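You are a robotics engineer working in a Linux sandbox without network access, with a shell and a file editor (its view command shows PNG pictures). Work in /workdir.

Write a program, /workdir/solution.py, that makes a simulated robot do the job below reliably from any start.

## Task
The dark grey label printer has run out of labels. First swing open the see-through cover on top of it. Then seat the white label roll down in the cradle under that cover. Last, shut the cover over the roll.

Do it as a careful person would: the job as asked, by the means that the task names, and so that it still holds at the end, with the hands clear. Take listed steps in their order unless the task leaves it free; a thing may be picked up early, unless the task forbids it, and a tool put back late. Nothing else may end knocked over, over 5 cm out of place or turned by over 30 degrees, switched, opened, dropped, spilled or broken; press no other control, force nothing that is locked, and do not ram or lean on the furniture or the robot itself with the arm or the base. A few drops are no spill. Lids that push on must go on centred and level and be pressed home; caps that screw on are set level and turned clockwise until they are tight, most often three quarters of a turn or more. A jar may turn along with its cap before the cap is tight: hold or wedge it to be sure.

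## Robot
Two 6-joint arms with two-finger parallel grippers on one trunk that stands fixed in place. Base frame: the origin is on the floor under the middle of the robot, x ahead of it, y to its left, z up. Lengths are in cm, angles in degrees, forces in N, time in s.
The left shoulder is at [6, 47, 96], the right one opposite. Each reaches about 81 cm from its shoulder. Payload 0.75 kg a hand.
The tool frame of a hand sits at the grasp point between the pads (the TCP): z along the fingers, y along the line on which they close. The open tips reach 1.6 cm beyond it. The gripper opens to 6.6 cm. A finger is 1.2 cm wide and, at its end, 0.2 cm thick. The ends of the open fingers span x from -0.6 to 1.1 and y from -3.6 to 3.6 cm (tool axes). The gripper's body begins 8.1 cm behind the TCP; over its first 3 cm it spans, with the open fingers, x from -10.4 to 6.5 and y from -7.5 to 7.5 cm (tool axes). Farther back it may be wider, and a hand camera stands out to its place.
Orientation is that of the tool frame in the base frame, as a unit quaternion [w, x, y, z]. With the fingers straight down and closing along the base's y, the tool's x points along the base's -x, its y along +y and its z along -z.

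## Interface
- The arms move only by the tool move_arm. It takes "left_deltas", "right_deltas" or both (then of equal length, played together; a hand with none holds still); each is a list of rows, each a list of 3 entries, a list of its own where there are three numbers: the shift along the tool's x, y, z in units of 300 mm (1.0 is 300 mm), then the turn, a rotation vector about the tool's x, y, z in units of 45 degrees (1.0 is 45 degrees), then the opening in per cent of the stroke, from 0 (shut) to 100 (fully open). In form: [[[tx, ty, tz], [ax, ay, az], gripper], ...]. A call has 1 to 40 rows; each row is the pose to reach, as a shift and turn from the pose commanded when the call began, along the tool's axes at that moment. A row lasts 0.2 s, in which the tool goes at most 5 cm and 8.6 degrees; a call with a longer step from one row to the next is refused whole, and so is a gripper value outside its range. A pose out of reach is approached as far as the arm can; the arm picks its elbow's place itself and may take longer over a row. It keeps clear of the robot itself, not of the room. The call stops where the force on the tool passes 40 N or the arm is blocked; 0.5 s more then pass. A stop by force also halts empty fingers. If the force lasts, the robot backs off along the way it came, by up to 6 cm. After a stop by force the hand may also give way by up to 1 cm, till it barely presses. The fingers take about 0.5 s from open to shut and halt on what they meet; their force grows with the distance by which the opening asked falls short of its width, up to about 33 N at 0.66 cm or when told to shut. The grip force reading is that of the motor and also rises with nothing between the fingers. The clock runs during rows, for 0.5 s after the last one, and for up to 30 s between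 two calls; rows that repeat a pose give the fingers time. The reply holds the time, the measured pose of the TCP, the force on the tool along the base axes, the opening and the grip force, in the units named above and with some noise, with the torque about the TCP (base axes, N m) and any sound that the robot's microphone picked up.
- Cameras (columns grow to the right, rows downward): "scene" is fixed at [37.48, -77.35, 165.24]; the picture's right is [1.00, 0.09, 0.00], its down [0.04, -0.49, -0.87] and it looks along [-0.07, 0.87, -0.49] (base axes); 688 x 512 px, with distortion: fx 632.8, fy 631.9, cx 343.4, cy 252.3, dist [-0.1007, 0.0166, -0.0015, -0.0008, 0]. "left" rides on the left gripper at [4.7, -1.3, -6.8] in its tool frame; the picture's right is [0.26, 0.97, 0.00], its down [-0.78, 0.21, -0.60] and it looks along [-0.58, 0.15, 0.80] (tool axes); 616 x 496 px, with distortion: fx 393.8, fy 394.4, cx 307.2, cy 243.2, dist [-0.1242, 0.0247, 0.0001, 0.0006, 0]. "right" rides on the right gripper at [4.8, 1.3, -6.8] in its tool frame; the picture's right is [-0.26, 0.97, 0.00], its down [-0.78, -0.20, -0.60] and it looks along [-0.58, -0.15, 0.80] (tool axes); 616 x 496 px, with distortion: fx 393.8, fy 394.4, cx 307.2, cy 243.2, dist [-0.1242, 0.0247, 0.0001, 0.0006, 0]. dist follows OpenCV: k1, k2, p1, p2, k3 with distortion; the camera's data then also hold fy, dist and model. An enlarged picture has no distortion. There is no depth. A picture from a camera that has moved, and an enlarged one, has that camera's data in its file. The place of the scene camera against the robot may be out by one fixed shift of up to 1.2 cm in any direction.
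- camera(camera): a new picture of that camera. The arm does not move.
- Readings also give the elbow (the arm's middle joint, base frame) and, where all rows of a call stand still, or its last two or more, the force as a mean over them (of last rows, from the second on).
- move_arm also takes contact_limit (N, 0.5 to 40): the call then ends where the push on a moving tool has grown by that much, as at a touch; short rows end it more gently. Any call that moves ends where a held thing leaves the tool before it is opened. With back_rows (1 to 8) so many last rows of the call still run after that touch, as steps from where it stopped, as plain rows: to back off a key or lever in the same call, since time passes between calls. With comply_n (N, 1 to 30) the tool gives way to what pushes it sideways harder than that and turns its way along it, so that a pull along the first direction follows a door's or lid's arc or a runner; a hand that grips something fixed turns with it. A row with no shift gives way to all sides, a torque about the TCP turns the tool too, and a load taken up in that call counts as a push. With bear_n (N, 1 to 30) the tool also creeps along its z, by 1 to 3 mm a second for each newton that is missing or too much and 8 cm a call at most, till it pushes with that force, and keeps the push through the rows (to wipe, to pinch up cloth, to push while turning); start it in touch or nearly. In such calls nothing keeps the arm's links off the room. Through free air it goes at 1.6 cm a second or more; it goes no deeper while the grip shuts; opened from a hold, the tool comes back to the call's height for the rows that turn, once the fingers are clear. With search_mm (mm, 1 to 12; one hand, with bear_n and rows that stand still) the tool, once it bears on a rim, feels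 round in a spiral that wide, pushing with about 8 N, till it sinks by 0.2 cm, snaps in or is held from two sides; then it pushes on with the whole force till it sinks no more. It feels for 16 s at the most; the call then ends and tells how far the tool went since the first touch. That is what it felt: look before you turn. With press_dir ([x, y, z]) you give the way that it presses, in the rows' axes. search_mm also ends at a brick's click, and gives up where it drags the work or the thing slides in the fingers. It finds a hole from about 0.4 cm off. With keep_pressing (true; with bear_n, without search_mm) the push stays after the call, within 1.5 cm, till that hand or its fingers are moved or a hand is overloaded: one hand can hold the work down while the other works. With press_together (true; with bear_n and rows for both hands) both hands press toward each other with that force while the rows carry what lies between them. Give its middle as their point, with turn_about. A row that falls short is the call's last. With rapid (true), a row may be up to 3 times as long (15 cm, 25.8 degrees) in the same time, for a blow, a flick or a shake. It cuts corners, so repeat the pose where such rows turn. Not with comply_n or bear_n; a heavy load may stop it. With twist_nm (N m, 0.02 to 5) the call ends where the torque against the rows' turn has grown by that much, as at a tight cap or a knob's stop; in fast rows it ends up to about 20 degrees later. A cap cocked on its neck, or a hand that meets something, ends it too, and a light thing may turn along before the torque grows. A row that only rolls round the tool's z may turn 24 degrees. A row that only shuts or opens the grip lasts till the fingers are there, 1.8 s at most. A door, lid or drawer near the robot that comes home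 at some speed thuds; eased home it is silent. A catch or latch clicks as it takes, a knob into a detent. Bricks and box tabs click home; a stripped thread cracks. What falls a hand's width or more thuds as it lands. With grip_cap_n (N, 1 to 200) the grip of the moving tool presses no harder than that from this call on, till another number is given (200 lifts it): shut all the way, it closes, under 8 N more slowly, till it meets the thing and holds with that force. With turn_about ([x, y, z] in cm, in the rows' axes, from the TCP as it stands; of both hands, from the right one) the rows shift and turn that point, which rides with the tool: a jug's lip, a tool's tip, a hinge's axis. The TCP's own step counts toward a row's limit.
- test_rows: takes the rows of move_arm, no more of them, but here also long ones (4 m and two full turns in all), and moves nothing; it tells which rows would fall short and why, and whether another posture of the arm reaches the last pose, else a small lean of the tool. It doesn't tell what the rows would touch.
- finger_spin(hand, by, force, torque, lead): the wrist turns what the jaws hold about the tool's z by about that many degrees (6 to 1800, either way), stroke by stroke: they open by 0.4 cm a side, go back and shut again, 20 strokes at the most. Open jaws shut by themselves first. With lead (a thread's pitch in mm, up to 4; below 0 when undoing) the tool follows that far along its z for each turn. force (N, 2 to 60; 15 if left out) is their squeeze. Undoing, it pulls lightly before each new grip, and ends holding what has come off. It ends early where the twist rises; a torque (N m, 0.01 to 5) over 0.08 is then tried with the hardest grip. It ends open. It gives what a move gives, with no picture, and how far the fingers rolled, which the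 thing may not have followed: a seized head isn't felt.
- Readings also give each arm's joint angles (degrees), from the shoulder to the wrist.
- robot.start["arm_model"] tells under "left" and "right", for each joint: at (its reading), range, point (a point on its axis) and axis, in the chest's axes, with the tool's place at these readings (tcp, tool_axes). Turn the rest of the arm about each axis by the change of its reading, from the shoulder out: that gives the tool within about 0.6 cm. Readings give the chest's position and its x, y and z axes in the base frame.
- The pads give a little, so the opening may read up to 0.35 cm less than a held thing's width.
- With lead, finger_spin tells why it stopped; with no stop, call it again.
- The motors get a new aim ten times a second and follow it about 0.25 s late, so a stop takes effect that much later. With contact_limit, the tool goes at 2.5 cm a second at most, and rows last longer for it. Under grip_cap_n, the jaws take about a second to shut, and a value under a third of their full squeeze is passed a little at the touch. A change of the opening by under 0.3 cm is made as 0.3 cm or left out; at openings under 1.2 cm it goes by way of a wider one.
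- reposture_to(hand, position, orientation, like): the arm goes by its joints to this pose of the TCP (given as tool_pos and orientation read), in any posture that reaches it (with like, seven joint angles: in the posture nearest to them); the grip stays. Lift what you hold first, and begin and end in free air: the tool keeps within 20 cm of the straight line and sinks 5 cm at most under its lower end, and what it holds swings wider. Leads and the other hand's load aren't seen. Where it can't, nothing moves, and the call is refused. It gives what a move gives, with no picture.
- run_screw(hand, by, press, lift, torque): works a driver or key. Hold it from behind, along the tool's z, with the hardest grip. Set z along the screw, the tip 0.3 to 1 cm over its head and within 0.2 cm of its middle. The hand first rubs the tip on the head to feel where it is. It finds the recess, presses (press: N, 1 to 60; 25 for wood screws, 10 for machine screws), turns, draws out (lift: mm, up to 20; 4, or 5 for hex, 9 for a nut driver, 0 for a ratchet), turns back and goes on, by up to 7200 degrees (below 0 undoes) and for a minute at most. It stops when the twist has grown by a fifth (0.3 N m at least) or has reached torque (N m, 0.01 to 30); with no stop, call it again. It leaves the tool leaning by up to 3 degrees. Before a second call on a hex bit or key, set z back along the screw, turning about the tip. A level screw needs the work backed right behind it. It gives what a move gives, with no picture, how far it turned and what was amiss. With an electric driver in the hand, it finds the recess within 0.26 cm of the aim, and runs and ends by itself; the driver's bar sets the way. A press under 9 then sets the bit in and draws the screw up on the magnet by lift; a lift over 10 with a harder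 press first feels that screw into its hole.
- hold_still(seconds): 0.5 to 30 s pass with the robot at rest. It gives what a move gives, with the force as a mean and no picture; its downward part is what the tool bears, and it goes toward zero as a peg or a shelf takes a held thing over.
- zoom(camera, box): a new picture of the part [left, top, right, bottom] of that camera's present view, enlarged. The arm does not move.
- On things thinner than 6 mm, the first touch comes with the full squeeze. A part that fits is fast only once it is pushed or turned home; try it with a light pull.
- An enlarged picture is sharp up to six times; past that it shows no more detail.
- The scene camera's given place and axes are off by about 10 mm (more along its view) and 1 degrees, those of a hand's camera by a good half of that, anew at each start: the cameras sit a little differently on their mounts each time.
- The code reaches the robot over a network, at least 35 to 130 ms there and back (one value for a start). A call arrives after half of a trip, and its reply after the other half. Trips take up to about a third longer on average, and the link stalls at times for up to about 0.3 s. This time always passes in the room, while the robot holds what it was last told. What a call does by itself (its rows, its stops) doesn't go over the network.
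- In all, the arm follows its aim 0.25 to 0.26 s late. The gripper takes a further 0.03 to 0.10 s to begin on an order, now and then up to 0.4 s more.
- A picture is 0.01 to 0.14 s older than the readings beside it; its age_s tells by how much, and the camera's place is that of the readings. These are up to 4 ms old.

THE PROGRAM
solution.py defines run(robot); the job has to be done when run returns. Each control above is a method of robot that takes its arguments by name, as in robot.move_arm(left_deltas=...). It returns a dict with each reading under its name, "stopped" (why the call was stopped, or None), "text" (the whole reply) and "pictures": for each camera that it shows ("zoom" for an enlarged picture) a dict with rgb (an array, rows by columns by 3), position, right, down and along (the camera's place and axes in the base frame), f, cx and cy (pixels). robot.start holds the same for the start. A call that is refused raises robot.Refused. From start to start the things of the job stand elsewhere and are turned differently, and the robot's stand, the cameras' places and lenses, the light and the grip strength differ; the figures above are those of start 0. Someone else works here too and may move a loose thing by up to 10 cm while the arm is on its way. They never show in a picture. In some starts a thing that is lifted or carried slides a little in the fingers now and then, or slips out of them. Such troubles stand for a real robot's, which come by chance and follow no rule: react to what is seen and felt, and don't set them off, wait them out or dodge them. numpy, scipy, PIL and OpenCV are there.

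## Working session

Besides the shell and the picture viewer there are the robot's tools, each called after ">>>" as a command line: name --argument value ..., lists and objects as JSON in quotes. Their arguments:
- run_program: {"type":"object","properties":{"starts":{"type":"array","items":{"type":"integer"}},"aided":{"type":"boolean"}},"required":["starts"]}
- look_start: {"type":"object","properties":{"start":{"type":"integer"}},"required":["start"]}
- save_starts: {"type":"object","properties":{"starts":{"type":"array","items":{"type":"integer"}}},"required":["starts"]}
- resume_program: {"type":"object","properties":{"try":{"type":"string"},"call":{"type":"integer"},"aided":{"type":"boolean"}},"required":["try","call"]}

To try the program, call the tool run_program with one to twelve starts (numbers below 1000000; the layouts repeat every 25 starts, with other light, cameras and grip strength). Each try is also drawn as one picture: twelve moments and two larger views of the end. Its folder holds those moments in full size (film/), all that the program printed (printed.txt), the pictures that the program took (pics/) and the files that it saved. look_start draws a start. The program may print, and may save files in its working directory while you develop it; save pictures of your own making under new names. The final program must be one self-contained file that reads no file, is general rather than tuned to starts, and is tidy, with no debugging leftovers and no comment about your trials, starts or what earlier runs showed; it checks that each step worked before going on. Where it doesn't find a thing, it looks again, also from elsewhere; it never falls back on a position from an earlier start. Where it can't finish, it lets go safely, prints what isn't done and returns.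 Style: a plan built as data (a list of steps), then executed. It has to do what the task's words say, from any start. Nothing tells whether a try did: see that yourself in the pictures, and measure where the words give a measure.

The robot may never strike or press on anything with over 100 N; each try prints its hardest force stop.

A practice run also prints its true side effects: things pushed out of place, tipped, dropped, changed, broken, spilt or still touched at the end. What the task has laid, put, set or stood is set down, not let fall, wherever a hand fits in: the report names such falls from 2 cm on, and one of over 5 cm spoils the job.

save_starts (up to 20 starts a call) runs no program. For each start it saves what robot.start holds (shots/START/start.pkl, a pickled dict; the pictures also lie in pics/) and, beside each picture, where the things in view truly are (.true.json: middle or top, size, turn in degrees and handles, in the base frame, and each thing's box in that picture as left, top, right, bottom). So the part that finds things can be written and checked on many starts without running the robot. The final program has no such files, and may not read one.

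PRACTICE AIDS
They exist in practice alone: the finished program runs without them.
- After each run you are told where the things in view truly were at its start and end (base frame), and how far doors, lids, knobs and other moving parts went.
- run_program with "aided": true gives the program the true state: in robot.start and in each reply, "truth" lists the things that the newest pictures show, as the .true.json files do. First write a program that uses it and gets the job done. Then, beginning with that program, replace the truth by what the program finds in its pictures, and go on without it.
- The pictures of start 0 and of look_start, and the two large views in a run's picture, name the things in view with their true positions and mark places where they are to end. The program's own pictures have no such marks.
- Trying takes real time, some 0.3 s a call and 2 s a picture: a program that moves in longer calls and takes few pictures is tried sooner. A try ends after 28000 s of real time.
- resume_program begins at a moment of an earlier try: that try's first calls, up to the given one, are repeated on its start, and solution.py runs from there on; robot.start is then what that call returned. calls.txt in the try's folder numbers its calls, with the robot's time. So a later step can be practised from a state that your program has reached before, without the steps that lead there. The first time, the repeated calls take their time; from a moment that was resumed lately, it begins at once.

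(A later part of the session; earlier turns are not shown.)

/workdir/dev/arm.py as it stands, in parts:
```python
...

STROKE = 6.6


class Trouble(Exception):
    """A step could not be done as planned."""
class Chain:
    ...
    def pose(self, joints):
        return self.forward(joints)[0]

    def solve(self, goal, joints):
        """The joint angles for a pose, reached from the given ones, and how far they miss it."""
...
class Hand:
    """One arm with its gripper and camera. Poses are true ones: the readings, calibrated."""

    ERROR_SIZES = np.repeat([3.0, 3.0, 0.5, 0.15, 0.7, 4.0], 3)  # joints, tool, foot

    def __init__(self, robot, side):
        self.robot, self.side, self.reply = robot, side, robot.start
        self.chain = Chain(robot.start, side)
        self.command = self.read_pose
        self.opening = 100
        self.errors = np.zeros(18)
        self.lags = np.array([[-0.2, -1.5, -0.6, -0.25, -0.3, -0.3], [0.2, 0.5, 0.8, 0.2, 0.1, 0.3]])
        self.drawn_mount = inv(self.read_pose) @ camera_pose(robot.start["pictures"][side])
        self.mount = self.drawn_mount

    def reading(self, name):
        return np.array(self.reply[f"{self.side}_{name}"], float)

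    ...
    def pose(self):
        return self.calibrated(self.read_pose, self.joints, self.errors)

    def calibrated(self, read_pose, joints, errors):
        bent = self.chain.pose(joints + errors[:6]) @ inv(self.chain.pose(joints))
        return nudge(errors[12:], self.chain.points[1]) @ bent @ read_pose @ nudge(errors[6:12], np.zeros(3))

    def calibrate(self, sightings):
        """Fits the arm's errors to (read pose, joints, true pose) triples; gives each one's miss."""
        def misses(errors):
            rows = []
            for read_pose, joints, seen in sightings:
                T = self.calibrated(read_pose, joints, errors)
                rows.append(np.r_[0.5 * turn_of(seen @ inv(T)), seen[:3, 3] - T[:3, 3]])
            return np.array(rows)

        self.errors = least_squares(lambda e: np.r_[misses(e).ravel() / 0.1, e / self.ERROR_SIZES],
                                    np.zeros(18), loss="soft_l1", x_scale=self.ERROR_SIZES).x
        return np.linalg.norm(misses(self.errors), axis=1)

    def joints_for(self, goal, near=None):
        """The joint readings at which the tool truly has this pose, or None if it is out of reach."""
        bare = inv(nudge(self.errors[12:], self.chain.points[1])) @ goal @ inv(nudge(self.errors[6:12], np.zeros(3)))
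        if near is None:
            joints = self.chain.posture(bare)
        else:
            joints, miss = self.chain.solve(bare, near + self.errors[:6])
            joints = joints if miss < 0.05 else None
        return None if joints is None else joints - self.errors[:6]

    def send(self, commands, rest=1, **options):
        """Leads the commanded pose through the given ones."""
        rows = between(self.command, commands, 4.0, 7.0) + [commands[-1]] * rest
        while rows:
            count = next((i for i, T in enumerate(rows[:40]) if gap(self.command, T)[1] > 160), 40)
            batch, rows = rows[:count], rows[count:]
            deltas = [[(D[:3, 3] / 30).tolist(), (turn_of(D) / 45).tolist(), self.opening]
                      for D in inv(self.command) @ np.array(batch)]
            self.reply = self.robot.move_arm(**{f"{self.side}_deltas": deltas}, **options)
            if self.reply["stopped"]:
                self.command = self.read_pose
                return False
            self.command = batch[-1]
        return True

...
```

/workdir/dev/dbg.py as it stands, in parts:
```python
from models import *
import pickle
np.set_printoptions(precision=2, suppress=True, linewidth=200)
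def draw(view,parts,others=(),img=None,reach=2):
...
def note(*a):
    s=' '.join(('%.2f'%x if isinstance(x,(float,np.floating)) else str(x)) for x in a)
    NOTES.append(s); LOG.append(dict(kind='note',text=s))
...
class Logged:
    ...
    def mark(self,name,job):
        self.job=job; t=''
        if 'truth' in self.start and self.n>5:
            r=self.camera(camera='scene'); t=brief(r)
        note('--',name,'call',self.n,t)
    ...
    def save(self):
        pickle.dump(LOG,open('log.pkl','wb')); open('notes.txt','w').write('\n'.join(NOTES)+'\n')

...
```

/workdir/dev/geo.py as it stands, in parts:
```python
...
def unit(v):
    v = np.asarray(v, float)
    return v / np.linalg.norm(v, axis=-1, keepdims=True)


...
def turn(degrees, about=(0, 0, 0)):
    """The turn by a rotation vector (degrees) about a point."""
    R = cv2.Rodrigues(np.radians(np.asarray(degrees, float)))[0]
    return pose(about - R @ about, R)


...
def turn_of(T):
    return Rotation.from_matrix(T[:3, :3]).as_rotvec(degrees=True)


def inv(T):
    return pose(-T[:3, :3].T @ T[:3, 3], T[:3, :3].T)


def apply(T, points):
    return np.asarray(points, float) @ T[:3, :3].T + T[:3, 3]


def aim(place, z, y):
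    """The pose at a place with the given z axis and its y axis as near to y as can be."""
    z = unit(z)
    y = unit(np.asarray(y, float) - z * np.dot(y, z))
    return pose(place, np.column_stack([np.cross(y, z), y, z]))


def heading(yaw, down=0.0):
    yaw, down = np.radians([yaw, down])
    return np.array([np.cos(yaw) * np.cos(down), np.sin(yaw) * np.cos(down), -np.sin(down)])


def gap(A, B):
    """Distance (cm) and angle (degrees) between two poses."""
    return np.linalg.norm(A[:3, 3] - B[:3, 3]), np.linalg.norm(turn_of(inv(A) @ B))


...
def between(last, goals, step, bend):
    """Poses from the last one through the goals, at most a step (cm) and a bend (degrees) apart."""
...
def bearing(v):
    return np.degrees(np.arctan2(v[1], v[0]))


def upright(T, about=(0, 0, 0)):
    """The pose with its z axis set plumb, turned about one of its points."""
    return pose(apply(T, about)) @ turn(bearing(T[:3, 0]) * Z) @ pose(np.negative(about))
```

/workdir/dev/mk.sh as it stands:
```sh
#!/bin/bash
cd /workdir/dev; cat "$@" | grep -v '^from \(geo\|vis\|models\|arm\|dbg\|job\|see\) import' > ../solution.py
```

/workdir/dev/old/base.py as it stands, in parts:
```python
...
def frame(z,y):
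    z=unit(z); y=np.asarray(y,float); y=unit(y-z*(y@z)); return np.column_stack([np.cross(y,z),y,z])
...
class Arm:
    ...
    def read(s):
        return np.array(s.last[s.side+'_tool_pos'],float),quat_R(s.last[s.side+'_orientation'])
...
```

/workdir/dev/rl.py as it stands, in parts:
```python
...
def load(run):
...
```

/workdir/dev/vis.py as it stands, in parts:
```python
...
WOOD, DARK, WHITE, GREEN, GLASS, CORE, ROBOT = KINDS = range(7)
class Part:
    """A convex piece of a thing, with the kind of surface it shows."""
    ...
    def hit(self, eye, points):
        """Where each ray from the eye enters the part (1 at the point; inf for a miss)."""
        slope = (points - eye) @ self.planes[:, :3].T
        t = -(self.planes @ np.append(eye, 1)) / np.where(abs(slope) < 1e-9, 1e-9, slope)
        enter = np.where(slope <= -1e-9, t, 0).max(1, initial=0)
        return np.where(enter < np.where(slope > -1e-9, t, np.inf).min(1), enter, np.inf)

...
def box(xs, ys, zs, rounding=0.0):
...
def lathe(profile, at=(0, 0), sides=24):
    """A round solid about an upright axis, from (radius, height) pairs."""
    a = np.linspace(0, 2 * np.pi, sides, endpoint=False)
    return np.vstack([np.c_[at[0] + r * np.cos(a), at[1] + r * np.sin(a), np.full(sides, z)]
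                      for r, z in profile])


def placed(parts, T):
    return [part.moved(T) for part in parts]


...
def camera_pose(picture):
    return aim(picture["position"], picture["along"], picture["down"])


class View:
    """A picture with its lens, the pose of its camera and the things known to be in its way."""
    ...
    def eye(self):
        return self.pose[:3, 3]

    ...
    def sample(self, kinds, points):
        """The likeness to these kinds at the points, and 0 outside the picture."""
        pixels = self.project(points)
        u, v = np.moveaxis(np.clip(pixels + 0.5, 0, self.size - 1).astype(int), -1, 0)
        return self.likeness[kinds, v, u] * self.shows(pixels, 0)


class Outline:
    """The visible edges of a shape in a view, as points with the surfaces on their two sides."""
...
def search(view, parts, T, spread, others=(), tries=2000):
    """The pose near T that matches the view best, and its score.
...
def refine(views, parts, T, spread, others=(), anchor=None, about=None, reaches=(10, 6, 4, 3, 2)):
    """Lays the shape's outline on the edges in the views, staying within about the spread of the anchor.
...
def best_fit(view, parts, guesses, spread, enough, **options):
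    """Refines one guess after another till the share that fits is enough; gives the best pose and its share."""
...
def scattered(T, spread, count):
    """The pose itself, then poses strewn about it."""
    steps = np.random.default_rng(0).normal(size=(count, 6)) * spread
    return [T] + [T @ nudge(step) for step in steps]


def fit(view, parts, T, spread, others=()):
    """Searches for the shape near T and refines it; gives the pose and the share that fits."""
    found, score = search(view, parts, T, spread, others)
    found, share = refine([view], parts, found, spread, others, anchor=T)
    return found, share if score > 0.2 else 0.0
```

```bash
cd /workdir/dev; cat > models.py <<'EOF'
from vis import *

# ---------------------------------------------------------------- the things' shapes

# The printer's frame: the origin in the middle of the top's back edge, y to its front, z up.
CHEEK_TOP = 3.9
BODY = [
    Part(DARK, box((-8.5, 8.5), (0, 14.5), (-7.88, 0), 0.43)),
    Part(DARK, box((-8.5, 8.5), (13.5, 17), (-7.88, 0), 0.25)),
    Part(WHITE, box((0.3, 8.1), (9.1, 16.9), (0, 0.03))),  # the dial's scale
    Part(WHITE, box((-5, 5), (17, 23.48), (-5.62, -5.42))),  # the tray
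    Part(GREEN, lathe([(1.07, 0), (1.07, 0.62), (0.92, 0.78)], (-4.5, 13.5))),  # the button
    Part(DARK, lathe([(1.3, 0), (1.3, 2.6)], (4.2, 13), 12), traced=False),  # the dial
    Part(DARK, box((-4.88, -4.2), (1.0, 8.5), (0, CHEEK_TOP), 0.15)),  # the cradle's cheeks
    Part(DARK, box((4.2, 4.88), (1.0, 8.5), (0, CHEEK_TOP), 0.15)),
]
COVER = [
    Part(GLASS, box((-5.45, 5.45), (0.03, 9.54), (6.72, 7.02))),
    Part(GLASS, box((-5.45, 5.45), (9.24, 9.54), (1.52, 7.02))),
    Part(DARK, box((-1.46, 1.46), (9.6, 11.16), (5.5, 6.06), 0.15)),  # the tab
    Part(DARK, box((-5.45, -5.15), (0.04, 0.9), (0.1, 6.72))),  # the hinge's posts
    Part(DARK, box((5.15, 5.45), (0.04, 0.9), (0.1, 6.72))),
]
HINGE = np.array([0, 0, 0.5])
PRINTER_HEIGHT = 8.5  # of its top over the bench

# The roll's frame: the origin in its middle, x along its axis.
ROLL_RADIUS, ROLL_HALF = 3.1, 4.0
PAPER, NEAR_FACE, NEAR_CORE, FAR_CORE = placed([
    Part(WHITE, lathe([(3.09, -ROLL_HALF), (3.09, ROLL_HALF)], sides=48)),
    Part(WHITE, lathe([(3.09, -ROLL_HALF), (3.09, 0.01 - ROLL_HALF)], sides=48)),
    Part(CORE, lathe([(1.24, -ROLL_HALF), (1.24, -ROLL_HALF - 0.01)], sides=36)),
    Part(CORE, lathe([(1.24, ROLL_HALF), (1.24, ROLL_HALF + 0.01)], sides=36)),
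], turn(90 * Y))
ROLL, ROLL_END = [PAPER, NEAR_CORE, FAR_CORE], [NEAR_FACE, NEAR_CORE]
SEAT = np.array([0, 4.8, ROLL_RADIUS])  # the seated roll's middle in the printer's frame

STROKE = 6.6


def swing(angle):
    """The cover's move from shut to this angle, in the printer's frame."""
    return turn(angle * X, HINGE)


def printer_parts(angle):
    return BODY + placed(COVER, swing(angle))


def finger_ends(width):
    """The corners at the tip and at the root of one finger's blade, in the tool's frame."""
    half = width / 2
    return box((-0.15, 0.85), (half, half + 0.19), (1.6,)), box((-2.25, 2.0), (half + 0.58, half + 2.75), (-4.2,))


def finger_parts(width):
    """The two fingers' blades and their roots, in the tool's frame."""
    blade = np.vstack(finger_ends(width))
    root = box((-3.2, 3.0), (width / 2 + 0.3, width / 2 + 2.8), (-8, -4.2), 0.8)
    return [Part(ROBOT, shape * [1, side, 1], traced=shape is blade)
            for shape in (blade, root) for side in (1, -1)]


def hand_points(width):
    """Points all over the fingers, the gripper's body and the wrist, in the tool's frame."""
    blade = np.linspace(*finger_ends(width), 7).reshape(-1, 3)
    return np.vstack([
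        blade, blade * [1, -1, 1],
        box((-2, 0, 2), np.linspace(-7.5, 7.5, 7), (-8.1, -11)),
        box(np.linspace(-10.4, 6.5, 7), (-2.5, 2.5), (-8.1, -12)), box((4, 6.5), (-3.3, 2), (-6.5,)),
        lathe([(4.5, z) for z in range(-14, -25, -3)], sides=8),
    ])
EOF
python3 - <<'EOF'
s=open('arm.py').read()
s=s.replace("STROKE = 6.6\n\n\n","")
a=s.index("    def send(self")
s=s[:a]+'''    def send(self, commands, openings=()):
        """Leads the commanded pose through the given ones, then the fingers through the given widths."""
        rows = [(T, self.opening) for T in between(self.command, commands, 4.0, 7.0) + commands[-1:]]
        rows += [(commands[-1], width) for width in openings]
        self.opening = rows[-1][1]
        while rows:
            count = next((i for i, (T, _) in enumerate(rows[:40]) if gap(self.command, T)[1] > 160), 40)
            batch, rows = rows[:count], rows[count:]
            moves = [(inv(self.command) @ T, width) for T, width in batch]
            deltas = [[(D[:3, 3] / 30).tolist(), (turn_of(D) / 45).tolist(), min(100.0, 100 * width / STROKE)]
                      for D, width in moves]
            self.reply = self.robot.move_arm(**{f"{self.side}_deltas": deltas})
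            self.command = self.read_pose if self.reply["stopped"] else batch[-1][0]
            if self.reply["stopped"]:
                raise Trouble(self.reply["stopped"])

    def set_fingers(self, *widths):
        self.send([self.command], widths + widths[-1:] * 3)

    def drive(self, path, free=True):
        """Runs through joint readings, leading each joint by the lag that it has in that direction.

        A move through free air also tells these lags anew."""
        last = self.joints
        lag = self.chain.solve(self.command, last)[0] - last
        way, commands = np.zeros(6), []
        for joints in path:
            moving = abs(joints - last) > self.LEAST_TURN
            way, last = np.where(moving, np.sign(joints - last), way), np.where(moving, joints, last)
            lag = np.select([way < 0, way > 0], self.lags, lag)
            commands.append(self.chain.pose(joints + lag))
        self.send(commands)
        if free:
            short = np.clip(path[-1] - self.joints, -1.5, 1.5)
            self.lags = self.lags + short * abs(way) * np.where(way == [[-1], [1]], 1.0, 0.5)

    def travel(self, goal, room):
        """Goes to a pose by turning all joints evenly, leaning back on the way as far as needed for room."""
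        begin, end = self.joints, self.joints_for(goal)
        if end is None:
            raise Trouble("a pose is out of the arm's reach")
        share = np.linspace(0, 1, int(abs(end - begin).max() / 4) + 6)[:, None]
        needed = min(4.0, room(self.pose) - 0.3, room(goal) - 0.3)
        for lean in range(0, 50, 8):
            path = begin + share * (end - begin) - lean * np.sin(np.pi * share) * np.eye(6)[1]
            if all(room(self.calibrated(self.chain.pose(q), q, self.errors)) > needed for q in path):
                return self.drive(path[1:])
        raise Trouble("there is no free way for the arm")

    def follow(self, goals, step=1.0, free=True):
        """Goes through poses in straight lines."""
        path = [self.joints]
        for goal in between(self.pose, goals, step, 4.0):
            path.append(self.joints_for(goal, path[-1]))
            if path[-1] is None:
                raise Trouble("a pose is out of the arm's reach")
        self.drive(path[1:], free)

    def approach(self, goal, way, within):
        """Comes up to a pose along a way till it is met within limits along the tool's three axes.

        Coming from the same side each time keeps the joints' friction the same."""
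        for _ in range(4):
            self.follow([pose(-1.5 * way) @ goal, goal], 0.8)
            miss = abs(apply(inv(goal), self.pose[:3, 3])) / within
            note("  approach", apply(inv(goal), self.pose[:3, 3]), turn_of(inv(goal) @ self.pose))
            if miss.max() < 1:
                return
        if miss.max() > 3:
            raise Trouble("the arm doesn't get where it should")

    def picture(self):
        return self.robot.camera(camera=self.side)["pictures"][self.side]

    def view(self, picture=None):
        """The view of the hand's camera as the hand stands now."""
        T = self.pose
        return View(picture or self.picture(), T @ self.mount, placed(finger_parts(self.width), T))

    @property
    def sight(self):
        """The line of sight that passes clear of the fingertips, in the tool's frame."""
        return (self.mount @ turn(15 * X))[:3, 2]

    def looking(self, eye, target, side):
        """The tool's pose that puts the camera at the eye and the target in sight."""
        axes = aim(eye, np.subtract(target, eye), side) @ inv(aim(np.zeros(3), self.sight, Y))
        return axes @ pose(-self.mount[:3, 3])

    def facing(self, T, target, distance):
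        """The tool's pose with the axes of T that has the target in sight at this distance."""
        return pose(target, T[:3, :3]) @ pose(-distance * self.sight - self.mount[:3, 3])

    def find_mount(self, pictures):
        """Finds where the camera sits on the hand from the open fingers in several of its pictures."""
        mean = dict(pictures[0], rgb=np.mean([picture["rgb"] for picture in pictures], axis=0))
        view, fingers, spread = View(mean, self.drawn_mount), finger_parts(STROKE), np.repeat([0.6, 0.55], 3)
        guesses = scattered(search(view, fingers[:2], np.eye(4), spread)[0], spread / 4, 40)
        T, share = best_fit(view, fingers, guesses, spread, 0.93, anchor=np.eye(4), reaches=(20, 10, 6, 4, 3, 2))
        note("mount", share, T[:3, 3], turn_of(T))
        if share < 0.7:
            raise Trouble("the fingers can't be made out")
        self.mount = inv(T) @ self.drawn_mount
'''
s=s.replace("self.opening = 100","self.opening = STROKE")
s=s.replace("  # joints, tool, foot\n","  # joints, tool, foot\n    LEAST_TURN = np.array([0.04, 0.12, 0.08, 0.04, 0.04, 0.04])  # that is worth reversing a joint for\n")
s=s.replace("from models import *\n","from models import *\nfrom dbg import *\n")
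open('arm.py','w').write(s)
EOF
cat > see.py <<'EOF'
from models import *

# ---------------------------------------------------------------- finding things

WORK_AREA = (22, 64), (-30, 66)  # the part of the bench that the arm can work on
BENCH_GUESS = 90.0
STILL = np.eye(4)[None]

# How far a pose may be off: turns about and shifts along the thing's own axes.
ON_BENCH = np.array([1.5, 1.5, 8.0, 3.0, 3.0, 1.5])
UNCALIBRATED = np.array([4.0, 4.0, 4.0, 2.0, 2.0, 2.0])
SHOVED = np.array([0.0, 0.0, 10.0, 5.0, 5.0, 0.0])
ROLL_NEAR = np.array([0.0, 3.0, 8.0, 1.0, 1.0, 0.5])
ROLL_ABOUT = np.array([0.0, 8.0, 12.0, 2.0, 2.0, 1.0])
IN_FINGERS = np.array([0.0, 10.0, 0.6, 1.0, 0.1, 1.0])


def grid(xs, ys, step, z):
    return box(np.arange(xs[0], xs[1] + 0.1, step), np.arange(ys[0], ys[1] + 0.1, step), (z,))


def scan_for_printer(view, bench, angle):
    """Looks for the printer all over the work area; gives its pose or None."""
    parts, shifts = printer_parts(angle), np.array([pose(p) for p in grid((-6, 6), (-6, 6), 1.5, 0)])
    best = []
    for place, yaw in itertools.product(grid((30, 58), (-26, 44), 14, bench + PRINTER_HEIGHT), (-25, 0, 25)):
        T = pose(place) @ turn(yaw * Z)
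        score = Outline(view, placed(parts, T), margin=-60).score(shifts, depths=(0.8, 1.6))
        best.append((score.max(), shifts[score.argmax()] @ T))
    best.sort(key=lambda row: -row[0])
    T, score = max((search(view, parts, T, ON_BENCH) for _, T in best[:3]), key=lambda row: row[1])
    return refine([view], parts, T, ON_BENCH)[0] if score > 0.45 else None


def cover_angle(view, printer):
    """How far the cover is open, and the share of its outline that fits."""
    guesses = [printer @ swing(angle) for angle in range(0, 91, 3)]
    T, share = best_fit(view, COVER, guesses, [3, 0, 0, 0, 0, 0], 1.0,
                        others=placed(BODY, printer), about=HINGE, reaches=(8, 4, 2))
    return turn_of(inv(printer) @ T)[0], share


def rate_roll(view, guess, spread):
    """The roll's pose near a guess, and its merit: 2 for a full match, less for what is hidden."""
    T = search(view, ROLL, guess, spread, tries=400)[0]
    T, share = max(refine([view], ROLL, start, spread, reaches=(8, 5, 3, 2)) for start in [T]), None
    return T


def roll_merit(view, T, share):
    outline = Outline(view, placed(ROLL, T))
    whole = len(PAPER.moved(T).outline(view.eye, 5 / view.focal[0])[0])
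    return (outline.score(STILL)[0] + share) * min(1, 1.6 * np.sum(outline.front == WHITE) / whole)


def match_roll(view, guesses, spread):
    """The roll's best pose near the guesses, and its merit: 2 for a full match, less for what is hidden."""
    rated = []
    for guess in guesses:
        T = search(view, ROLL, guess, spread, tries=400)[0]
        T, share = best_fit(view, ROLL, [T, guess], spread, 0.9, reaches=(8, 5, 3, 2))
        rated.append((T, roll_merit(view, T, share)))
    return max(rated, key=lambda row: row[1])


def white_spots(view, level):
    """The places over a level of the work area where something white of the roll's size may be."""
    ball = 2.2 * unit(box((-1, 0, 1), (-1, 0, 1), (-1, 0, 1))[np.arange(27) != 13])
    places = grid(*WORK_AREA, 1.0, level + ROLL_RADIUS)
    merit = view.sample(WHITE, places[:, None] + ball).mean(1)
    merit -= 0.7 * view.sample(WHITE, places[:, None] + 3.2 * ball).mean(1)
    for part in view.others:
        merit[(part.hit(view.eye, places) < 1) | (part.distance(places) < 2)] = 0
    for _ in range(4):
        if merit.max() > 0.2:
            place = places[merit.argmax()]
            merit[np.linalg.norm(places - place, axis=1) < 6] = 0
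            yield place


def resting_poses(place):
    """The roll at a place, lying in each direction or standing."""
    lying = [pose(place) @ turn(yaw * Z) for yaw in range(0, 180, 22)]
    return lying + [pose(place + (ROLL_HALF - ROLL_RADIUS) * Z) @ turn(90 * Y)]
EOF
python3 - <<'EOF'
s=open('see.py').read()
a=s.index("def rate_roll("); b=s.index("def roll_merit(")
s=s[:a]+s[b:]
open('see.py','w').write(s)
EOF
cat > job.py <<'EOF'
from arm import *
from see import *

# ---------------------------------------------------------------- where the hand goes

# Looks: the camera's place, what it looks at and the way of the tool's y, in the printer's frame.
SURVEY = [
    ((-7, 28, 20), (0, 11, 0), (1, 0.3, 0)),
    ((-15, 17, 21), (0, 10, 0), (0.4, 1, 0)),
    ((-22, 12, 22), (0, 10, 0), (0, -1, 0)),
    ((-22, 3, 17), (0, 10, 2), (0, -1, 0)),
    ((-21, 14, 13), (0, 10, 2), (0, -0.6, 1)),
    ((-22, 14, 16), (0, 10, 0), (0, 1, 0)),
]
AT_CRADLE = (-20, 11, 14), (0, 6, 2), (0, 1, 0)

# Looks over the whole work area, from the bench's level under the robot's middle.
OVERVIEWS = [
    ((28, 22, 36), (40, 20, 0), (0, 1, 0)),
    ((28, 45, 36), (38, 48, 0), (0, 1, 0)),
    ((26, 12, 34), (38, -8, 0), (1, 0.6, 0)),
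]

TILT = turn(-17 * X)  # the roll goes in on a slant from the front, which keeps the gripper off the open cover
ENTRY = 4.6  # how far up that slant the roll is just over the cheeks
ASKEW = [pose(SEAT + (0, 0, 1.8)) @ turn(pitch * Y) for pitch in (-38, 38)]  # the roll with one end on a cheek


def crank(angle, out=0.0):
    """The fingers, from the side, in the corner under the cover's top and front."""
    T = aim((-3.9, 7.65, 5.3), heading(-3), Z)
    T = swing(angle) @ turn(10 * X, T[:3, 3]) @ T
    return turn(-0.2 * angle * Z, T[:3, 3]) @ T @ pose((0, 0, -1.6 - out))


def pin(angle, out=0.0):
    """The shut fingers, from the side, against the outside of the cover's top."""
    tip = apply(swing(angle), (-3.7, 8.0, 7.9))
    return aim(tip, heading(-3 - 0.25 * angle, 5), Z) @ pose((-0.35, 0, -1.6 - out))


def thumb(height):
    """The shut fingers over the front of the cover's top."""
    return aim((0, 8.6, 7 + height), heading(-45, 45), Z) @ pose((-0.35, 0, -1.6))


def grasp(lean):
    """The tool in the roll's frame: the pads on its sides by its middle, the wrist toward its near end."""
    return aim((-0.2, 0, 0.5), heading(0, 90 - lean), Y)


def with_top(roll, up):
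    """The same roll, its frame turned about the axis so that z is as near to this direction as can be."""
    axis = roll[:3, 0]
    return aim(roll[:3, 3], up - axis * (up @ axis), np.cross(up, axis))


# ---------------------------------------------------------------- the job

class Job:
    """What is known of the things, and the steps that deal with them."""

    def __init__(self, robot):
        self.robot, self.hand = robot, Hand(robot, "left")
        self.scene_fix = np.eye(4)  # from the scene camera's given pose to its true one
        self.bench = BENCH_GUESS
        self.printer, self.angle = None, 0.0
        self.surveyed = self.inspected = self.seated = False
        self.roll = None  # its pose where it rests
        self.grip = None  # its pose in the tool's frame while it is held
        self.free_spot = None  # where it lay on the bench

    # Getting about

    def printer_parts(self):
        return [] if self.printer is None else placed(printer_parts(self.angle), self.printer)

    def room(self, points, things):
        """The function that tells how far these points of the hand are from the bench and the things."""
        def at(T):
            moved = apply(T, points)
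            return min([moved[:, 2].min() - self.bench] + [part.distance(moved).min() for part in things])
        return at

    def travel(self, goal, opening=None):
        self.hand.opening = self.hand.opening if opening is None else opening
        points, things = hand_points(max(self.hand.width, self.hand.opening)), self.printer_parts()
        if self.grip is not None:
            points = np.vstack([points, apply(self.grip, PAPER.corners[::3])])
        elif self.roll is not None:
            things.append(PAPER.moved(self.roll))
        self.hand.travel(goal, self.room(points, things))

    def strain(self, poses):
        """How awkward the worst of these tool poses is, or inf if one is out of reach or has no room."""
        points = hand_points(STROKE)
        room, worst = self.room(points, self.printer_parts()), 0.0
        for T in poses:
            joints = self.hand.joints_for(T) if room(T) > 0.1 else None
            if joints is None or joints[2] < 25:
                return np.inf
            stretched = max(0, 45 - joints[2]) / 10
            past_printer = max(0, apply(T, points)[:, 0].max() - self.printer[0, 3] - 9) / 2
            worst = max(worst, stretched + past_printer)
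        return worst

    def easiest(self, options):
        """Of (cost, choice, tool poses) options, the choice with the least cost and strain."""
        least, best = np.inf, None
        for cost, choice, poses in sorted(options, key=lambda option: option[0]):
            if cost < least and (total := cost + self.strain(poses)) < least:
                least, best = total, choice
        if best is None:
            raise Trouble("the hand has no room or reach there")
        return best

    # Looking

    def scene_view(self):
        picture = self.robot.camera(camera="scene")["pictures"]["scene"]
        return View(picture, self.scene_fix @ camera_pose(picture))

    def wide_views(self):
        """The scene camera's view, then the hand's from one place after another."""
        yield self.scene_view()
        for look in OVERVIEWS:
            self.travel(pose(self.bench * Z) @ self.hand.looking(*look), STROKE)
            yield self.hand.view()
            yield self.scene_view()

    def find_printer(self):
        for view in self.wide_views():
            T = scan_for_printer(view, self.bench, self.angle)
            if T is not None:
                self.printer = upright(T)
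                return
        raise Trouble("the printer is nowhere to be seen")

    def survey(self):
        """Looks at the printer from several sides, which tells both its place and the arm's errors."""
        hand, parts = self.hand, printer_parts(self.angle)
        pictures, sightings = [], []
        for look in SURVEY:
            self.travel(self.printer @ hand.looking(*look), STROKE)
            pictures.append(hand.picture())
            view = hand.view(pictures[-1])
            T, share = fit(view, parts, self.printer, UNCALIBRATED)
            note("survey", share)
            if share > 0.6:
                self.printer = self.printer if sightings else upright(T, SEAT)
                sightings.append((hand.read_pose, hand.joints, self.printer @ inv(T) @ view.pose))
        hand.find_mount(pictures)
        if len(sightings) < 5 or hand.calibrate(sightings) > 0.3:
            self.printer = None
            raise Trouble("the looks at the printer don't agree")
        self.bench = self.printer[2, 3] - PRINTER_HEIGHT
        T, share = fit(self.scene_view(), parts, self.printer, ON_BENCH)
        note("scene fix", share)
        if share > 0.5:
            self.scene_fix = self.printer @ inv(T) @ self.scene_fix
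        self.surveyed = True

    def inspect(self):
        """Measures the printer's place, the cover's angle and whether the roll sits in the cradle."""
        self.travel(self.printer @ self.hand.looking(*AT_CRADLE), STROKE)
        view = self.hand.view()
        seat = self.printer @ pose(SEAT)
        around = [PAPER.moved(seat)] if self.seated else []
        T = search(view, printer_parts(self.angle), self.printer, UNCALIBRATED, around)[0]
        T = best_fit(view, BODY, [self.printer, T], UNCALIBRATED, 0.85, others=around)[0]
        angle, cover_share = cover_angle(view, T)
        T, share = refine([view], printer_parts(angle), T, UNCALIBRATED, around, reaches=(4, 3, 2))
        note("inspect", share, apply(inv(self.printer) @ T, SEAT) - SEAT, turn_of(inv(self.printer) @ T), "cover", angle, cover_share)
        if share < 0.55 or cover_share < 0.35:
            self.printer = None
            raise Trouble("the printer is not where it was")
        view.pose = upright(T, SEAT) @ inv(T) @ view.pose
        self.printer, self.angle, self.inspected = upright(T, SEAT), angle, True
        if angle > 60:
            self.look_into_cradle(view)

    def look_into_cradle(self, view):
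        view.others += self.printer_parts()
        T, merit = match_roll(view, [self.printer @ guess for guess in [pose(SEAT), *ASKEW]], ROLL_NEAR)
        lies = inv(self.printer) @ T
        note("cradle", merit, lies[:3, 3] - SEAT, lies[:3, 0])
        self.roll = T if merit > 0.9 else None
        self.seated = merit > 0.9 and np.linalg.norm(lies[:3, 3] - SEAT) < 0.6 and abs(lies[0, 0]) > 0.993

    def check_printer_stays(self):
        view, parts = self.scene_view(), printer_parts(self.angle)
        T, score = search(view, parts, self.printer, SHOVED)
        here = Outline(view, placed(parts, self.printer)).score(STILL)[0]
        note("stays", here, score, gap(T, self.printer)[0])
        if score > max(0.45, here + 0.15) and gap(T @ pose(SEAT), self.printer @ pose(SEAT))[0] > 0.8:
            self.printer = upright(T)
            raise Trouble("the printer has been moved")

    def find_roll(self):
        for view in self.wide_views():
            view.others += self.printer_parts()
            spots = [*white_spots(view, self.bench), *white_spots(view, self.printer[2, 3])]
            found = [match_roll(view, resting_poses(spot), ROLL_NEAR) for spot in spots]
            found = [(T, merit) for T, merit in found if merit > 1.1 and self.could_rest(T)]
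            note("find", [(T[:3, 3].round(1), round(merit, 2)) for T, merit in found])
            if found:
                self.roll = max(found, key=lambda row: row[1])[0]
                return
        raise Trouble("the roll is nowhere to be seen")

    def could_rest(self, roll):
        """Whether the roll would be on the bench or on the printer, not in the air."""
        over_printer = BODY[0].distance(apply(inv(self.printer), roll[:3, 3]) * (1, 1, 0) - Z) < 3
        return over_printer or roll[2, 3] < self.bench + ROLL_HALF + 2

    def look_at_roll(self, spread):
        view = self.hand.view()
        view.others += self.printer_parts()
        T, merit = match_roll(view, [self.roll], spread)
        note("roll", merit, apply(inv(self.roll), T[:3, 3]), turn_of(inv(self.roll) @ T))
        if merit < 0.9:
            raise Trouble("the roll is not where it was")
        self.roll = with_top(T, self.roll[:3, 2])

    def look_at_grip(self):
        """Measures how the roll sits in the fingers; gives how far its lower rim has shifted along its axis."""
        hand, before = self.hand, self.grip
        view = View(hand.picture(), hand.mount, finger_parts(hand.width))
        square = aim(before[:3, 3] * (1, 0, 1), before[:3, 2] * (1, 0, 1), Y)
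        guesses = scattered(square, (0, 12, 0, 0.5, 0, 0.7), 50)
        T, share = best_fit(view, ROLL_END, guesses, IN_FINGERS, 0.85, reaches=(40, 20, 10, 5, 3))
        note("grip", hand.width, share, apply(inv(before), T[:3, 3]), turn_of(inv(before) @ T))
        if share < 0.5 or hand.width < 5.5:
            raise Trouble("the roll is not properly in the fingers")
        self.grip = with_top(T, np.cross(T[:3, 0], Y))
        return abs(apply(inv(before) @ self.grip, -ROLL_RADIUS * Z)[0])

    # The cover

    def reach_under_cover(self):
        def at(out):
            return self.printer @ crank(self.angle, out)

        if gap(self.hand.pose, at(0))[0] > 1.5:
            self.travel(at(8), 0)
            self.check_printer_stays()
            self.hand.approach(at(3), at(0)[:3, 2], (0.25, 0.25, 0.5))
            self.hand.approach(at(0), at(0)[:3, 2], (0.2, 0.15, 0.25))

    def unlatch(self):
        """Spreads the fingers between the cradle's cheek and the cover, so that the printer itself stays down."""
        hand = self.hand
        self.reach_under_cover()
        hand.set_fingers(0.7, 1.0, 1.3, 1.65, 2.0, 2.3)
        if hand.width < 1.6:
            hand.follow([self.printer @ crank(12)], 0.4, free=False)
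        note("pry", hand.width)
        if hand.width < 1.6:
            raise Trouble("the cover's catch holds")
        self.angle = 6.0
        hand.set_fingers(0)

    def swing_open(self):
        self.reach_under_cover()
        arc = [crank(angle) for angle in np.linspace(self.angle + 4, 96, 18)]
        self.hand.follow([self.printer @ T for T in arc + [crank(88), crank(88, 8)]], 0.7, free=False)
        self.angle = 90.0
        self.inspect()

    def swing_down(self):
        hand, behind = self.hand, self.angle + 9
        self.travel(self.printer @ pin(behind, 7), 0)
        self.check_printer_stays()
        hand.approach(self.printer @ pin(behind, 3), (self.printer @ pin(behind))[:3, 2], (0.5, 0.5, 0.6))
        arc = [pin(angle) for angle in np.linspace(behind, 5, 19)]
        hand.follow([self.printer @ T for T in arc + [pose(3 * Z) @ pin(5, 4)]], 0.7, free=False)
        self.angle = 7.0
        self.inspect()

    def press_home(self):
        """Presses a little harder each time till the catch clicks."""
        hand = self.hand
        self.travel(self.printer @ thumb(7), 0)
        self.check_printer_stays()
        hand.approach(self.printer @ thumb(3), -Z, (0.4, 0.4, 0.4))
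        hand.follow([self.printer @ thumb(0)], 0.5, free=False)
        for _ in range(10):
            if hand.reply.get("heard") == "click" or np.linalg.norm(hand.reading("contact_force")) > 37:
                break
            hand.send([pose(-0.4 * Z) @ hand.command, pose(-0.8 * Z) @ hand.command])
            note("press", (inv(self.printer) @ hand.pose)[:3, 3] - thumb(0)[:3, 3], hand.reading("contact_force"))
        hand.send(between(hand.command, [pose(5 * Z) @ hand.read_pose], 1.5, 7))
        self.angle = 0.0
        self.inspect()

    # The roll

    def choose_grasp(self):
        """Turns the roll's frame toward the easiest grasp; gives that grasp's lean."""
        hand, middle = self.hand, self.roll[:3, 3]
        outward = unit((middle - hand.chain.points[1]) * (1, 1, 0))
        lying = with_top(self.roll, Z if abs(self.roll[2, 0]) < 0.9 else -outward)
        options = []
        for end, spin, lean in itertools.product((0, 180), (0, -17, 17, -35, 35), (35, 25, 15, 45, 55, 0)):
            roll = lying @ turn(end * Z) @ turn(spin * X)
            T = roll @ grasp(lean)
            cost = abs(spin) / 15 + abs(lean - 35) / 10 - roll[:3, 0] @ outward
            options.append((cost, (roll, lean), [T, T @ pose(-5.5 * Z), hand.facing(T, middle, 18)]))
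        self.roll, lean = self.easiest(options)
        return lean

    def pick_up(self):
        hand = self.hand
        for _ in range(2):
            hold = grasp(self.choose_grasp())
            look = hand.facing(self.roll @ hold, self.roll[:3, 3], 18)
            distance, angle = gap(hand.pose, look)
            if distance > 4 or angle > 15:
                self.travel(look, STROKE)
                self.look_at_roll(ROLL_ABOUT)
        if self.roll[2, 3] < self.bench + ROLL_HALF + 1:
            self.free_spot = self.roll[:2, 3]
        way = (self.roll @ hold)[:3, 2]
        hand.approach(self.roll @ hold @ pose(-5.5 * Z), way, (0.5, 0.4, 0.6))
        self.look_at_roll(ROLL_NEAR)
        hand.approach(self.roll @ hold @ pose(-2.8 * Z), way, (0.25, 0.12, 0.4))
        hand.follow([self.roll @ hold], 0.6)
        note("at grasp", apply(inv(self.roll @ hold), hand.pose[:3, 3]))
        self.grip = inv(hand.pose) @ self.roll
        self.look_at_grip()
        hand.set_fingers(0)
        self.look_at_grip()
        self.roll = None
        hand.follow([pose(apply(TILT, 5 * Z)) @ hand.pose], 1.0)

    def over_seat(self, height):
        """The tool's pose that has the held roll this far up the slant from its seat."""
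        return self.printer @ pose(SEAT) @ TILT @ pose(height * Z) @ inv(self.grip)

    def held_roll(self):
        """The held roll's pose in the printer's frame."""
        return inv(self.printer) @ self.hand.pose @ self.grip

    def check_seatable(self):
        if self.strain([self.over_seat(0), self.over_seat(ENTRY)]) == np.inf:
            raise Trouble("the roll sits too askew in the fingers")

    def enter_cradle(self):
        """Lines the roll up over the cheeks and dips it in; tells whether both its ends have passed them."""
        hand, down = self.hand, -(self.printer @ TILT)[:3, 2]
        for _ in range(5):
            self.check_seatable()
            hand.follow([self.over_seat(ENTRY + 1.5), self.over_seat(ENTRY)], 0.8)
            self.look_at_grip()
            rims = apply(self.held_roll(), box((-ROLL_HALF, ROLL_HALF), (0,), (-ROLL_RADIUS,)))
            note("  entry", rims.mean(0), turn_of(self.held_roll())[1:])
            if abs(rims[:, 0].mean()) < 0.1 and np.ptp(rims[:, 2]) < 0.3:
                break
        hand.follow([self.over_seat(ENTRY - 1.5)], 0.5, free=False)
        self.look_at_grip()
        rims = apply(self.held_roll(), box((-ROLL_HALF, ROLL_HALF), (0,), (-ROLL_RADIUS,)))
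        note("  dipped", rims.ravel())
        return rims[:, 2].max() < CHEEK_TOP - 0.25

    def seat_roll(self):
        hand = self.hand
        self.look_at_grip()
        self.check_seatable()
        self.travel(pose(self.printer[:3, :3] @ (-4, 3, 0)) @ self.over_seat(8))
        self.check_printer_stays()
        self.look_at_grip()
        for _ in range(3):
            if self.enter_cradle():
                hand.follow([self.over_seat(0.05)], 0.5, free=False)
                note("  down", self.held_roll()[:3, 3] - SEAT)
                self.release(self.printer @ TILT)
                return self.inspect()
            hand.follow([pose(2.5 * Z) @ hand.pose], free=False)
            self.look_at_grip()
        raise Trouble("the roll doesn't go in between the cheeks")

    def release(self, frame):
        """Opens the fingers and rises along the frame's z."""
        hand = self.hand
        self.roll, self.grip = hand.pose @ self.grip, None
        hand.set_fingers(6.3, STROKE)
        hand.follow([pose(6 * frame[:3, 2]) @ hand.pose], 0.8, free=False)

    def lay_down(self):
        """Lays the held roll on the bench where there was room for it."""
        place = (*self.free_spot, self.bench + ROLL_RADIUS)
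        options = []
        for yaw in range(-180, 180, 30):
            T = pose(place) @ turn(yaw * Z) @ inv(self.grip)
            options.append((abs(yaw) / 60, T, [T, pose(6 * Z) @ T]))
        T = self.easiest(options)
        self.travel(pose(6 * Z) @ T)
        self.hand.approach(pose(2 * Z) @ T, -Z, (0.5, 0.5, 0.5))
        self.hand.follow([pose(-0.1 * Z) @ T], 0.5, free=False)
        self.release(np.eye(4))

    def recover(self):
        """Backs off, puts down what is held and forgets what may have changed."""
        hand = self.hand
        self.inspected = False
        if self.grip is not None and 5.5 < hand.width and hand.opening < 5.5:
            hand.follow([pose(apply(TILT, 5 * Z)) @ hand.pose], free=False)
            self.lay_down()
        else:
            self.grip = None
            hand.follow([hand.pose @ pose(-6 * Z)], free=False)
        self.roll = self.roll if self.seated else None


# ---------------------------------------------------------------- the plan

Step = collections.namedtuple("Step", "what act done tries")

PLAN = [
    Step("find the printer", Job.find_printer, lambda job: job.printer is not None, 4),
    Step("calibrate the arm on the printer", Job.survey, lambda job: job.surveyed, 3),
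    Step("look at the cover and the cradle", Job.inspect, lambda job: job.inspected, 15),
    Step("free the cover from its catch", Job.unlatch, lambda job: job.angle > 4 or job.seated, 4),
    Step("swing the cover open", Job.swing_open, lambda job: job.angle > 85 or job.seated, 4),
    Step("find the roll", Job.find_roll, lambda job: job.roll is not None or job.grip is not None, 8),
    Step("pick up the roll", Job.pick_up, lambda job: job.grip is not None or job.seated, 8),
    Step("seat the roll in the cradle", Job.seat_roll, lambda job: job.seated, 6),
    Step("swing the cover down", Job.swing_down, lambda job: job.angle < 12, 4),
    Step("press the cover shut", Job.press_home, lambda job: job.angle < 0.8, 4),
]


def run(robot):
    """Always does the first step of the plan whose result is not seen yet."""
    job, tried = Job(robot), collections.Counter()
    while left := [step for step in PLAN if not step.done(job)]:
        step = left[0]
        if tried[step] == step.tries:
            print("Not done: " + "; ".join(step.what for step in left) + ".")
            return
        tried[step] += 1
        try:
            step.act(job)
        except (Trouble, robot.Refused) as trouble:
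            print(f"Could not {step.what}: {trouble}")
            job.recover()
    print("The roll is seated and the cover is shut over it.")
EOF
python3 - <<'EOF'
s=open('arm.py').read()
a=s.index("    def calibrate(self"); b=s.index("    def joints_for(")
s=s[:a]+'''    def calibrate(self, sightings):
        """Fits the arm's errors to (read pose, joints, camera's pose) triples; gives the largest miss."""
        def misses(errors):
            rows = []
            for read_pose, joints, camera in sightings:
                T, seen = self.calibrated(read_pose, joints, errors), camera @ inv(self.mount)
                rows.append(np.r_[0.5 * turn_of(seen @ inv(T)), seen[:3, 3] - T[:3, 3]])
            return np.array(rows)

        self.errors = least_squares(lambda e: np.r_[misses(e).ravel() / 0.1, e / self.ERROR_SIZES],
                                    np.zeros(18), loss="soft_l1", x_scale=self.ERROR_SIZES).x
        note("calibration", np.linalg.norm(misses(self.errors), axis=1), self.errors[:6])
        return np.linalg.norm(misses(self.errors), axis=1).max()

'''+s[b:]
open('arm.py','w').write(s)
EOF
cat > tail.py <<'EOF'


def marked(step):
    def act(job):
        job.robot.mark(step.act.__name__, job)
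        try:
            step.act(job)
        except Trouble as t:
            note('TROUBLE', t); raise
    return step._replace(act=act)
PLAN = [marked(s) for s in PLAN]
plain_run = run
def run(robot):
    r = Logged(robot)
    try:
        plain_run(r)
    finally:
        r.mark('end', r.job); r.save()
EOF
cat > mkd.sh <<'EOF'
#!/bin/bash
cd /workdir/dev; ./mk.sh geo.py vis.py models.py see.py dbg.py arm.py job.py $1 tail.py; python3 -m py_compile ../solution.py
EOF
./mkd.sh; export OMP_NUM_THREADS=1; cat > a5.py <<'EOF'
from job import *
import json,time
for s in range(20):
    class R: pass
    r=R(); r.start=pickle.load(open(f'../shots/{s}/start.pkl','rb'))
    th={t['name']:t for c in ('scene','left') for t in json.load(open(f'../shots/{s}/pics/000_{c}.true.json'))['things']}
    j=Job(r); j.printer=pose(np.array(th['label printer roll cover']['pivot'])-HINGE); j.angle=90
    j.roll=pose(th['label roll']['centre'])@turn(th['label roll']['yaw']*Z); t=time.time()
    lean=j.choose_grasp(); T=j.roll@grasp(lean); j.grip=inv(grasp(lean))
    print(s,j.roll[:2,3],'lean',lean,'a %.0f'%bearing(j.roll[:3,0]),'z',j.roll[:3,2],j.hand.joints_for(j.hand.facing(T,j.roll[:3,3],18)).round(0),'seat strain %.1f'%j.strain([j.over_seat(0),j.over_seat(ENTRY)]),'%.1fs'%(time.time()-t))
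j.printer=pose((48,-5,98.5))
for lean in (10,15,20,25,30,35,40,45,50):
    j.grip=inv(grasp(lean)); print(lean,'%.2f'%j.room(hand_points(6.6),j.printer_parts())(j.over_seat(0)),j.hand.joints_for(j.over_seat(ENTRY+1.5)),j.hand.joints_for(pose((-4,3,0))@j.over_seat(8)))
for l in SURVEY+[AT_CRADLE]: print(j.hand.joints_for(j.printer@j.hand.looking(*l)))
for l in OVERVIEWS: print(j.hand.joints_for(pose(90*Z)@j.hand.looking(*l)))
EOF
python3 a5.py
```

```text
0 [37.4 44.8] lean 35 a -50 z [0. 0. 1.] [-31. -23. 131.  37.  71. -94.] seat strain 0.0 0.0s
1 [35.7 30.7] lean 35 a -27 z [0. 0. 1.] [ 33. -38. 141.  -5.  43.   8.] seat strain 0.0 0.0s
2 [35.9 37.1] lean 35 a -53 z [0. 0. 1.] [-14. -30. 136.  36.  64. -81.] seat strain 0.0 0.0s
3 [43.9 44. ] lean 35 a 59 z [0. 0. 1.] [ 34.   0. 108. -36.  77. 103.] seat strain 0.0 0.0s
4 [36.8 32.1] lean 35 a 58 z [0. 0. 1.] [ 55.   5. 101. -32.  89. 118.] seat strain 0.0 0.0s
5 [46.5 41.9] lean 35 a 11 z [0. 0. 1.] [ 22. -19. 128. -27.  44.  48.] seat strain 0.0 0.0s
6 [35.6 34.5] lean 35 a -107 z [0. 0. 1.] [  -9.    1.  107.   31.   89. -121.] seat strain 0.0 0.0s
7 [34.6 37.1] lean 35 a 57 z [0. 0. 1.] [ 54.  -5. 114. -32.  86. 117.] seat strain 0.0 0.0s
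8 [46.5 32.6] lean 35 a 21 z [0. 0. 1.] [ 43.  -5. 114. -37.  60.  79.] seat strain 0.0 0.0s
9 [50.1 33.5] lean 35 a 8 z [0. 0. 1.] [ 34.  -8. 117. -31.  48.  58.] seat strain 0.0 0.0s
10 [43.3 41.8] lean 35 a -67 z [0. 0. 1.] [ -22.   -5.  114.   37.   74. -100.] seat strain 0.0 0.0s
11 [51.8 29.5] lean 35 a -7 z [0. 0. 1.] [ 30.  -5. 114. -20.  40.  35.] seat strain 0.0 0.0s
12 [43.8 33.9] lean 35 a 42 z [0. 0. 1.] [ 47.   2. 106. -36.  75.  99.] seat strain 0.0 0.0s
13 [42.3 45.8] lean 35 a -20 z [0. 0. 1.] [-14. -29. 135.  26.  47. -48.] seat strain 0.0 0.0s
14 [35.9 42. ] lean 35 a -34 z [0. 0. 1.] [-19. -39. 141.  32.  59. -66.] seat strain 0.0 0.0s
15 [39.8 32.7] lean 35 a -12 z [0. 0. 1.] [ 35. -30. 136. -19.  43.  33.] seat strain 0.0 0.0s
16 [40.5 40.8] lean 35 a 31 z [0. 0. 1.] [ 41. -18. 127. -37.  64.  86.] seat strain 0.0 0.0s
17 [46.  41.1] lean 35 a 65 z [0. 0. 1.] [ 35.  10.  96. -35.  83. 107.] seat strain 0.0 0.0s
18 [32.2 44.9] lean 35 a 31 z [0. 0. 1.] [ 49. -37. 140. -36.  73.  89.] seat strain 0.0 0.0s
19 [49.6 33.4] lean 35 a -27 z [0. 0. 1.] [ 12. -13. 122.  14.  38. -24.] seat strain 0.0 0.0s
10 0.91 None [46.3  34.39 33.8   4.24 92.62 48.66]
15 0.87 None [47.84 29.7  42.72 -0.1  85.09 50.03]
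20 0.84 None [49.44 26.15 49.63 -4.72 78.66 52.29]
25 0.83 [50.13 39.75 30.85 -8.97 80.85 53.04] [51.1  23.32 55.44 -9.75 72.95 55.35]
30 0.83 [ 51.62  35.29  40.42 -14.16  73.24  56.47] [ 52.78  21.04  60.51 -15.3   67.88  59.21]
35 0.84 [ 53.12  32.31  47.34 -19.93  67.29  60.72] [ 54.46  19.22  65.02 -21.44  63.47  63.87]
40 0.77 [ 54.6   30.2   52.89 -26.36  62.46  65.79] [ 56.13  17.84  69.04 -28.2   59.78  69.33]
45 0.63 [ 56.04  28.71  57.53 -33.44  58.62  71.66] [ 57.76  16.87  72.64 -35.56  56.9   75.53]
50 0.50 [ 57.42  27.75  61.45 -41.11  55.8   78.23] [ 59.31  16.29  75.84 -43.41  54.9   82.32]
[ 32.49  17.67  53.33  14.96  93.47 -38.79]
[48.81 19.83 48.32 -1.28 93.66 22.91]
[ 81.8   12.1   82.87 -66.6   82.22 -89.45]
[ 82.68  41.41  51.05 -78.06 101.16 -96.71]
[ 78.86  21.99  83.32 -71.85  85.12 -27.3 ]
[ 63.17   4.76  80.56 -22.95  68.56  57.75]
[ 63.33   9.68  78.69 -26.44  60.73  57.9 ]
[ 38.89   4.73  58.91   8.75 113.38  39.64]
[  1.13 -10.12  76.28   1.12 119.46   1.3 ]
[ 57.09  22.03  35.11   5.94 109.74  -1.94]
```

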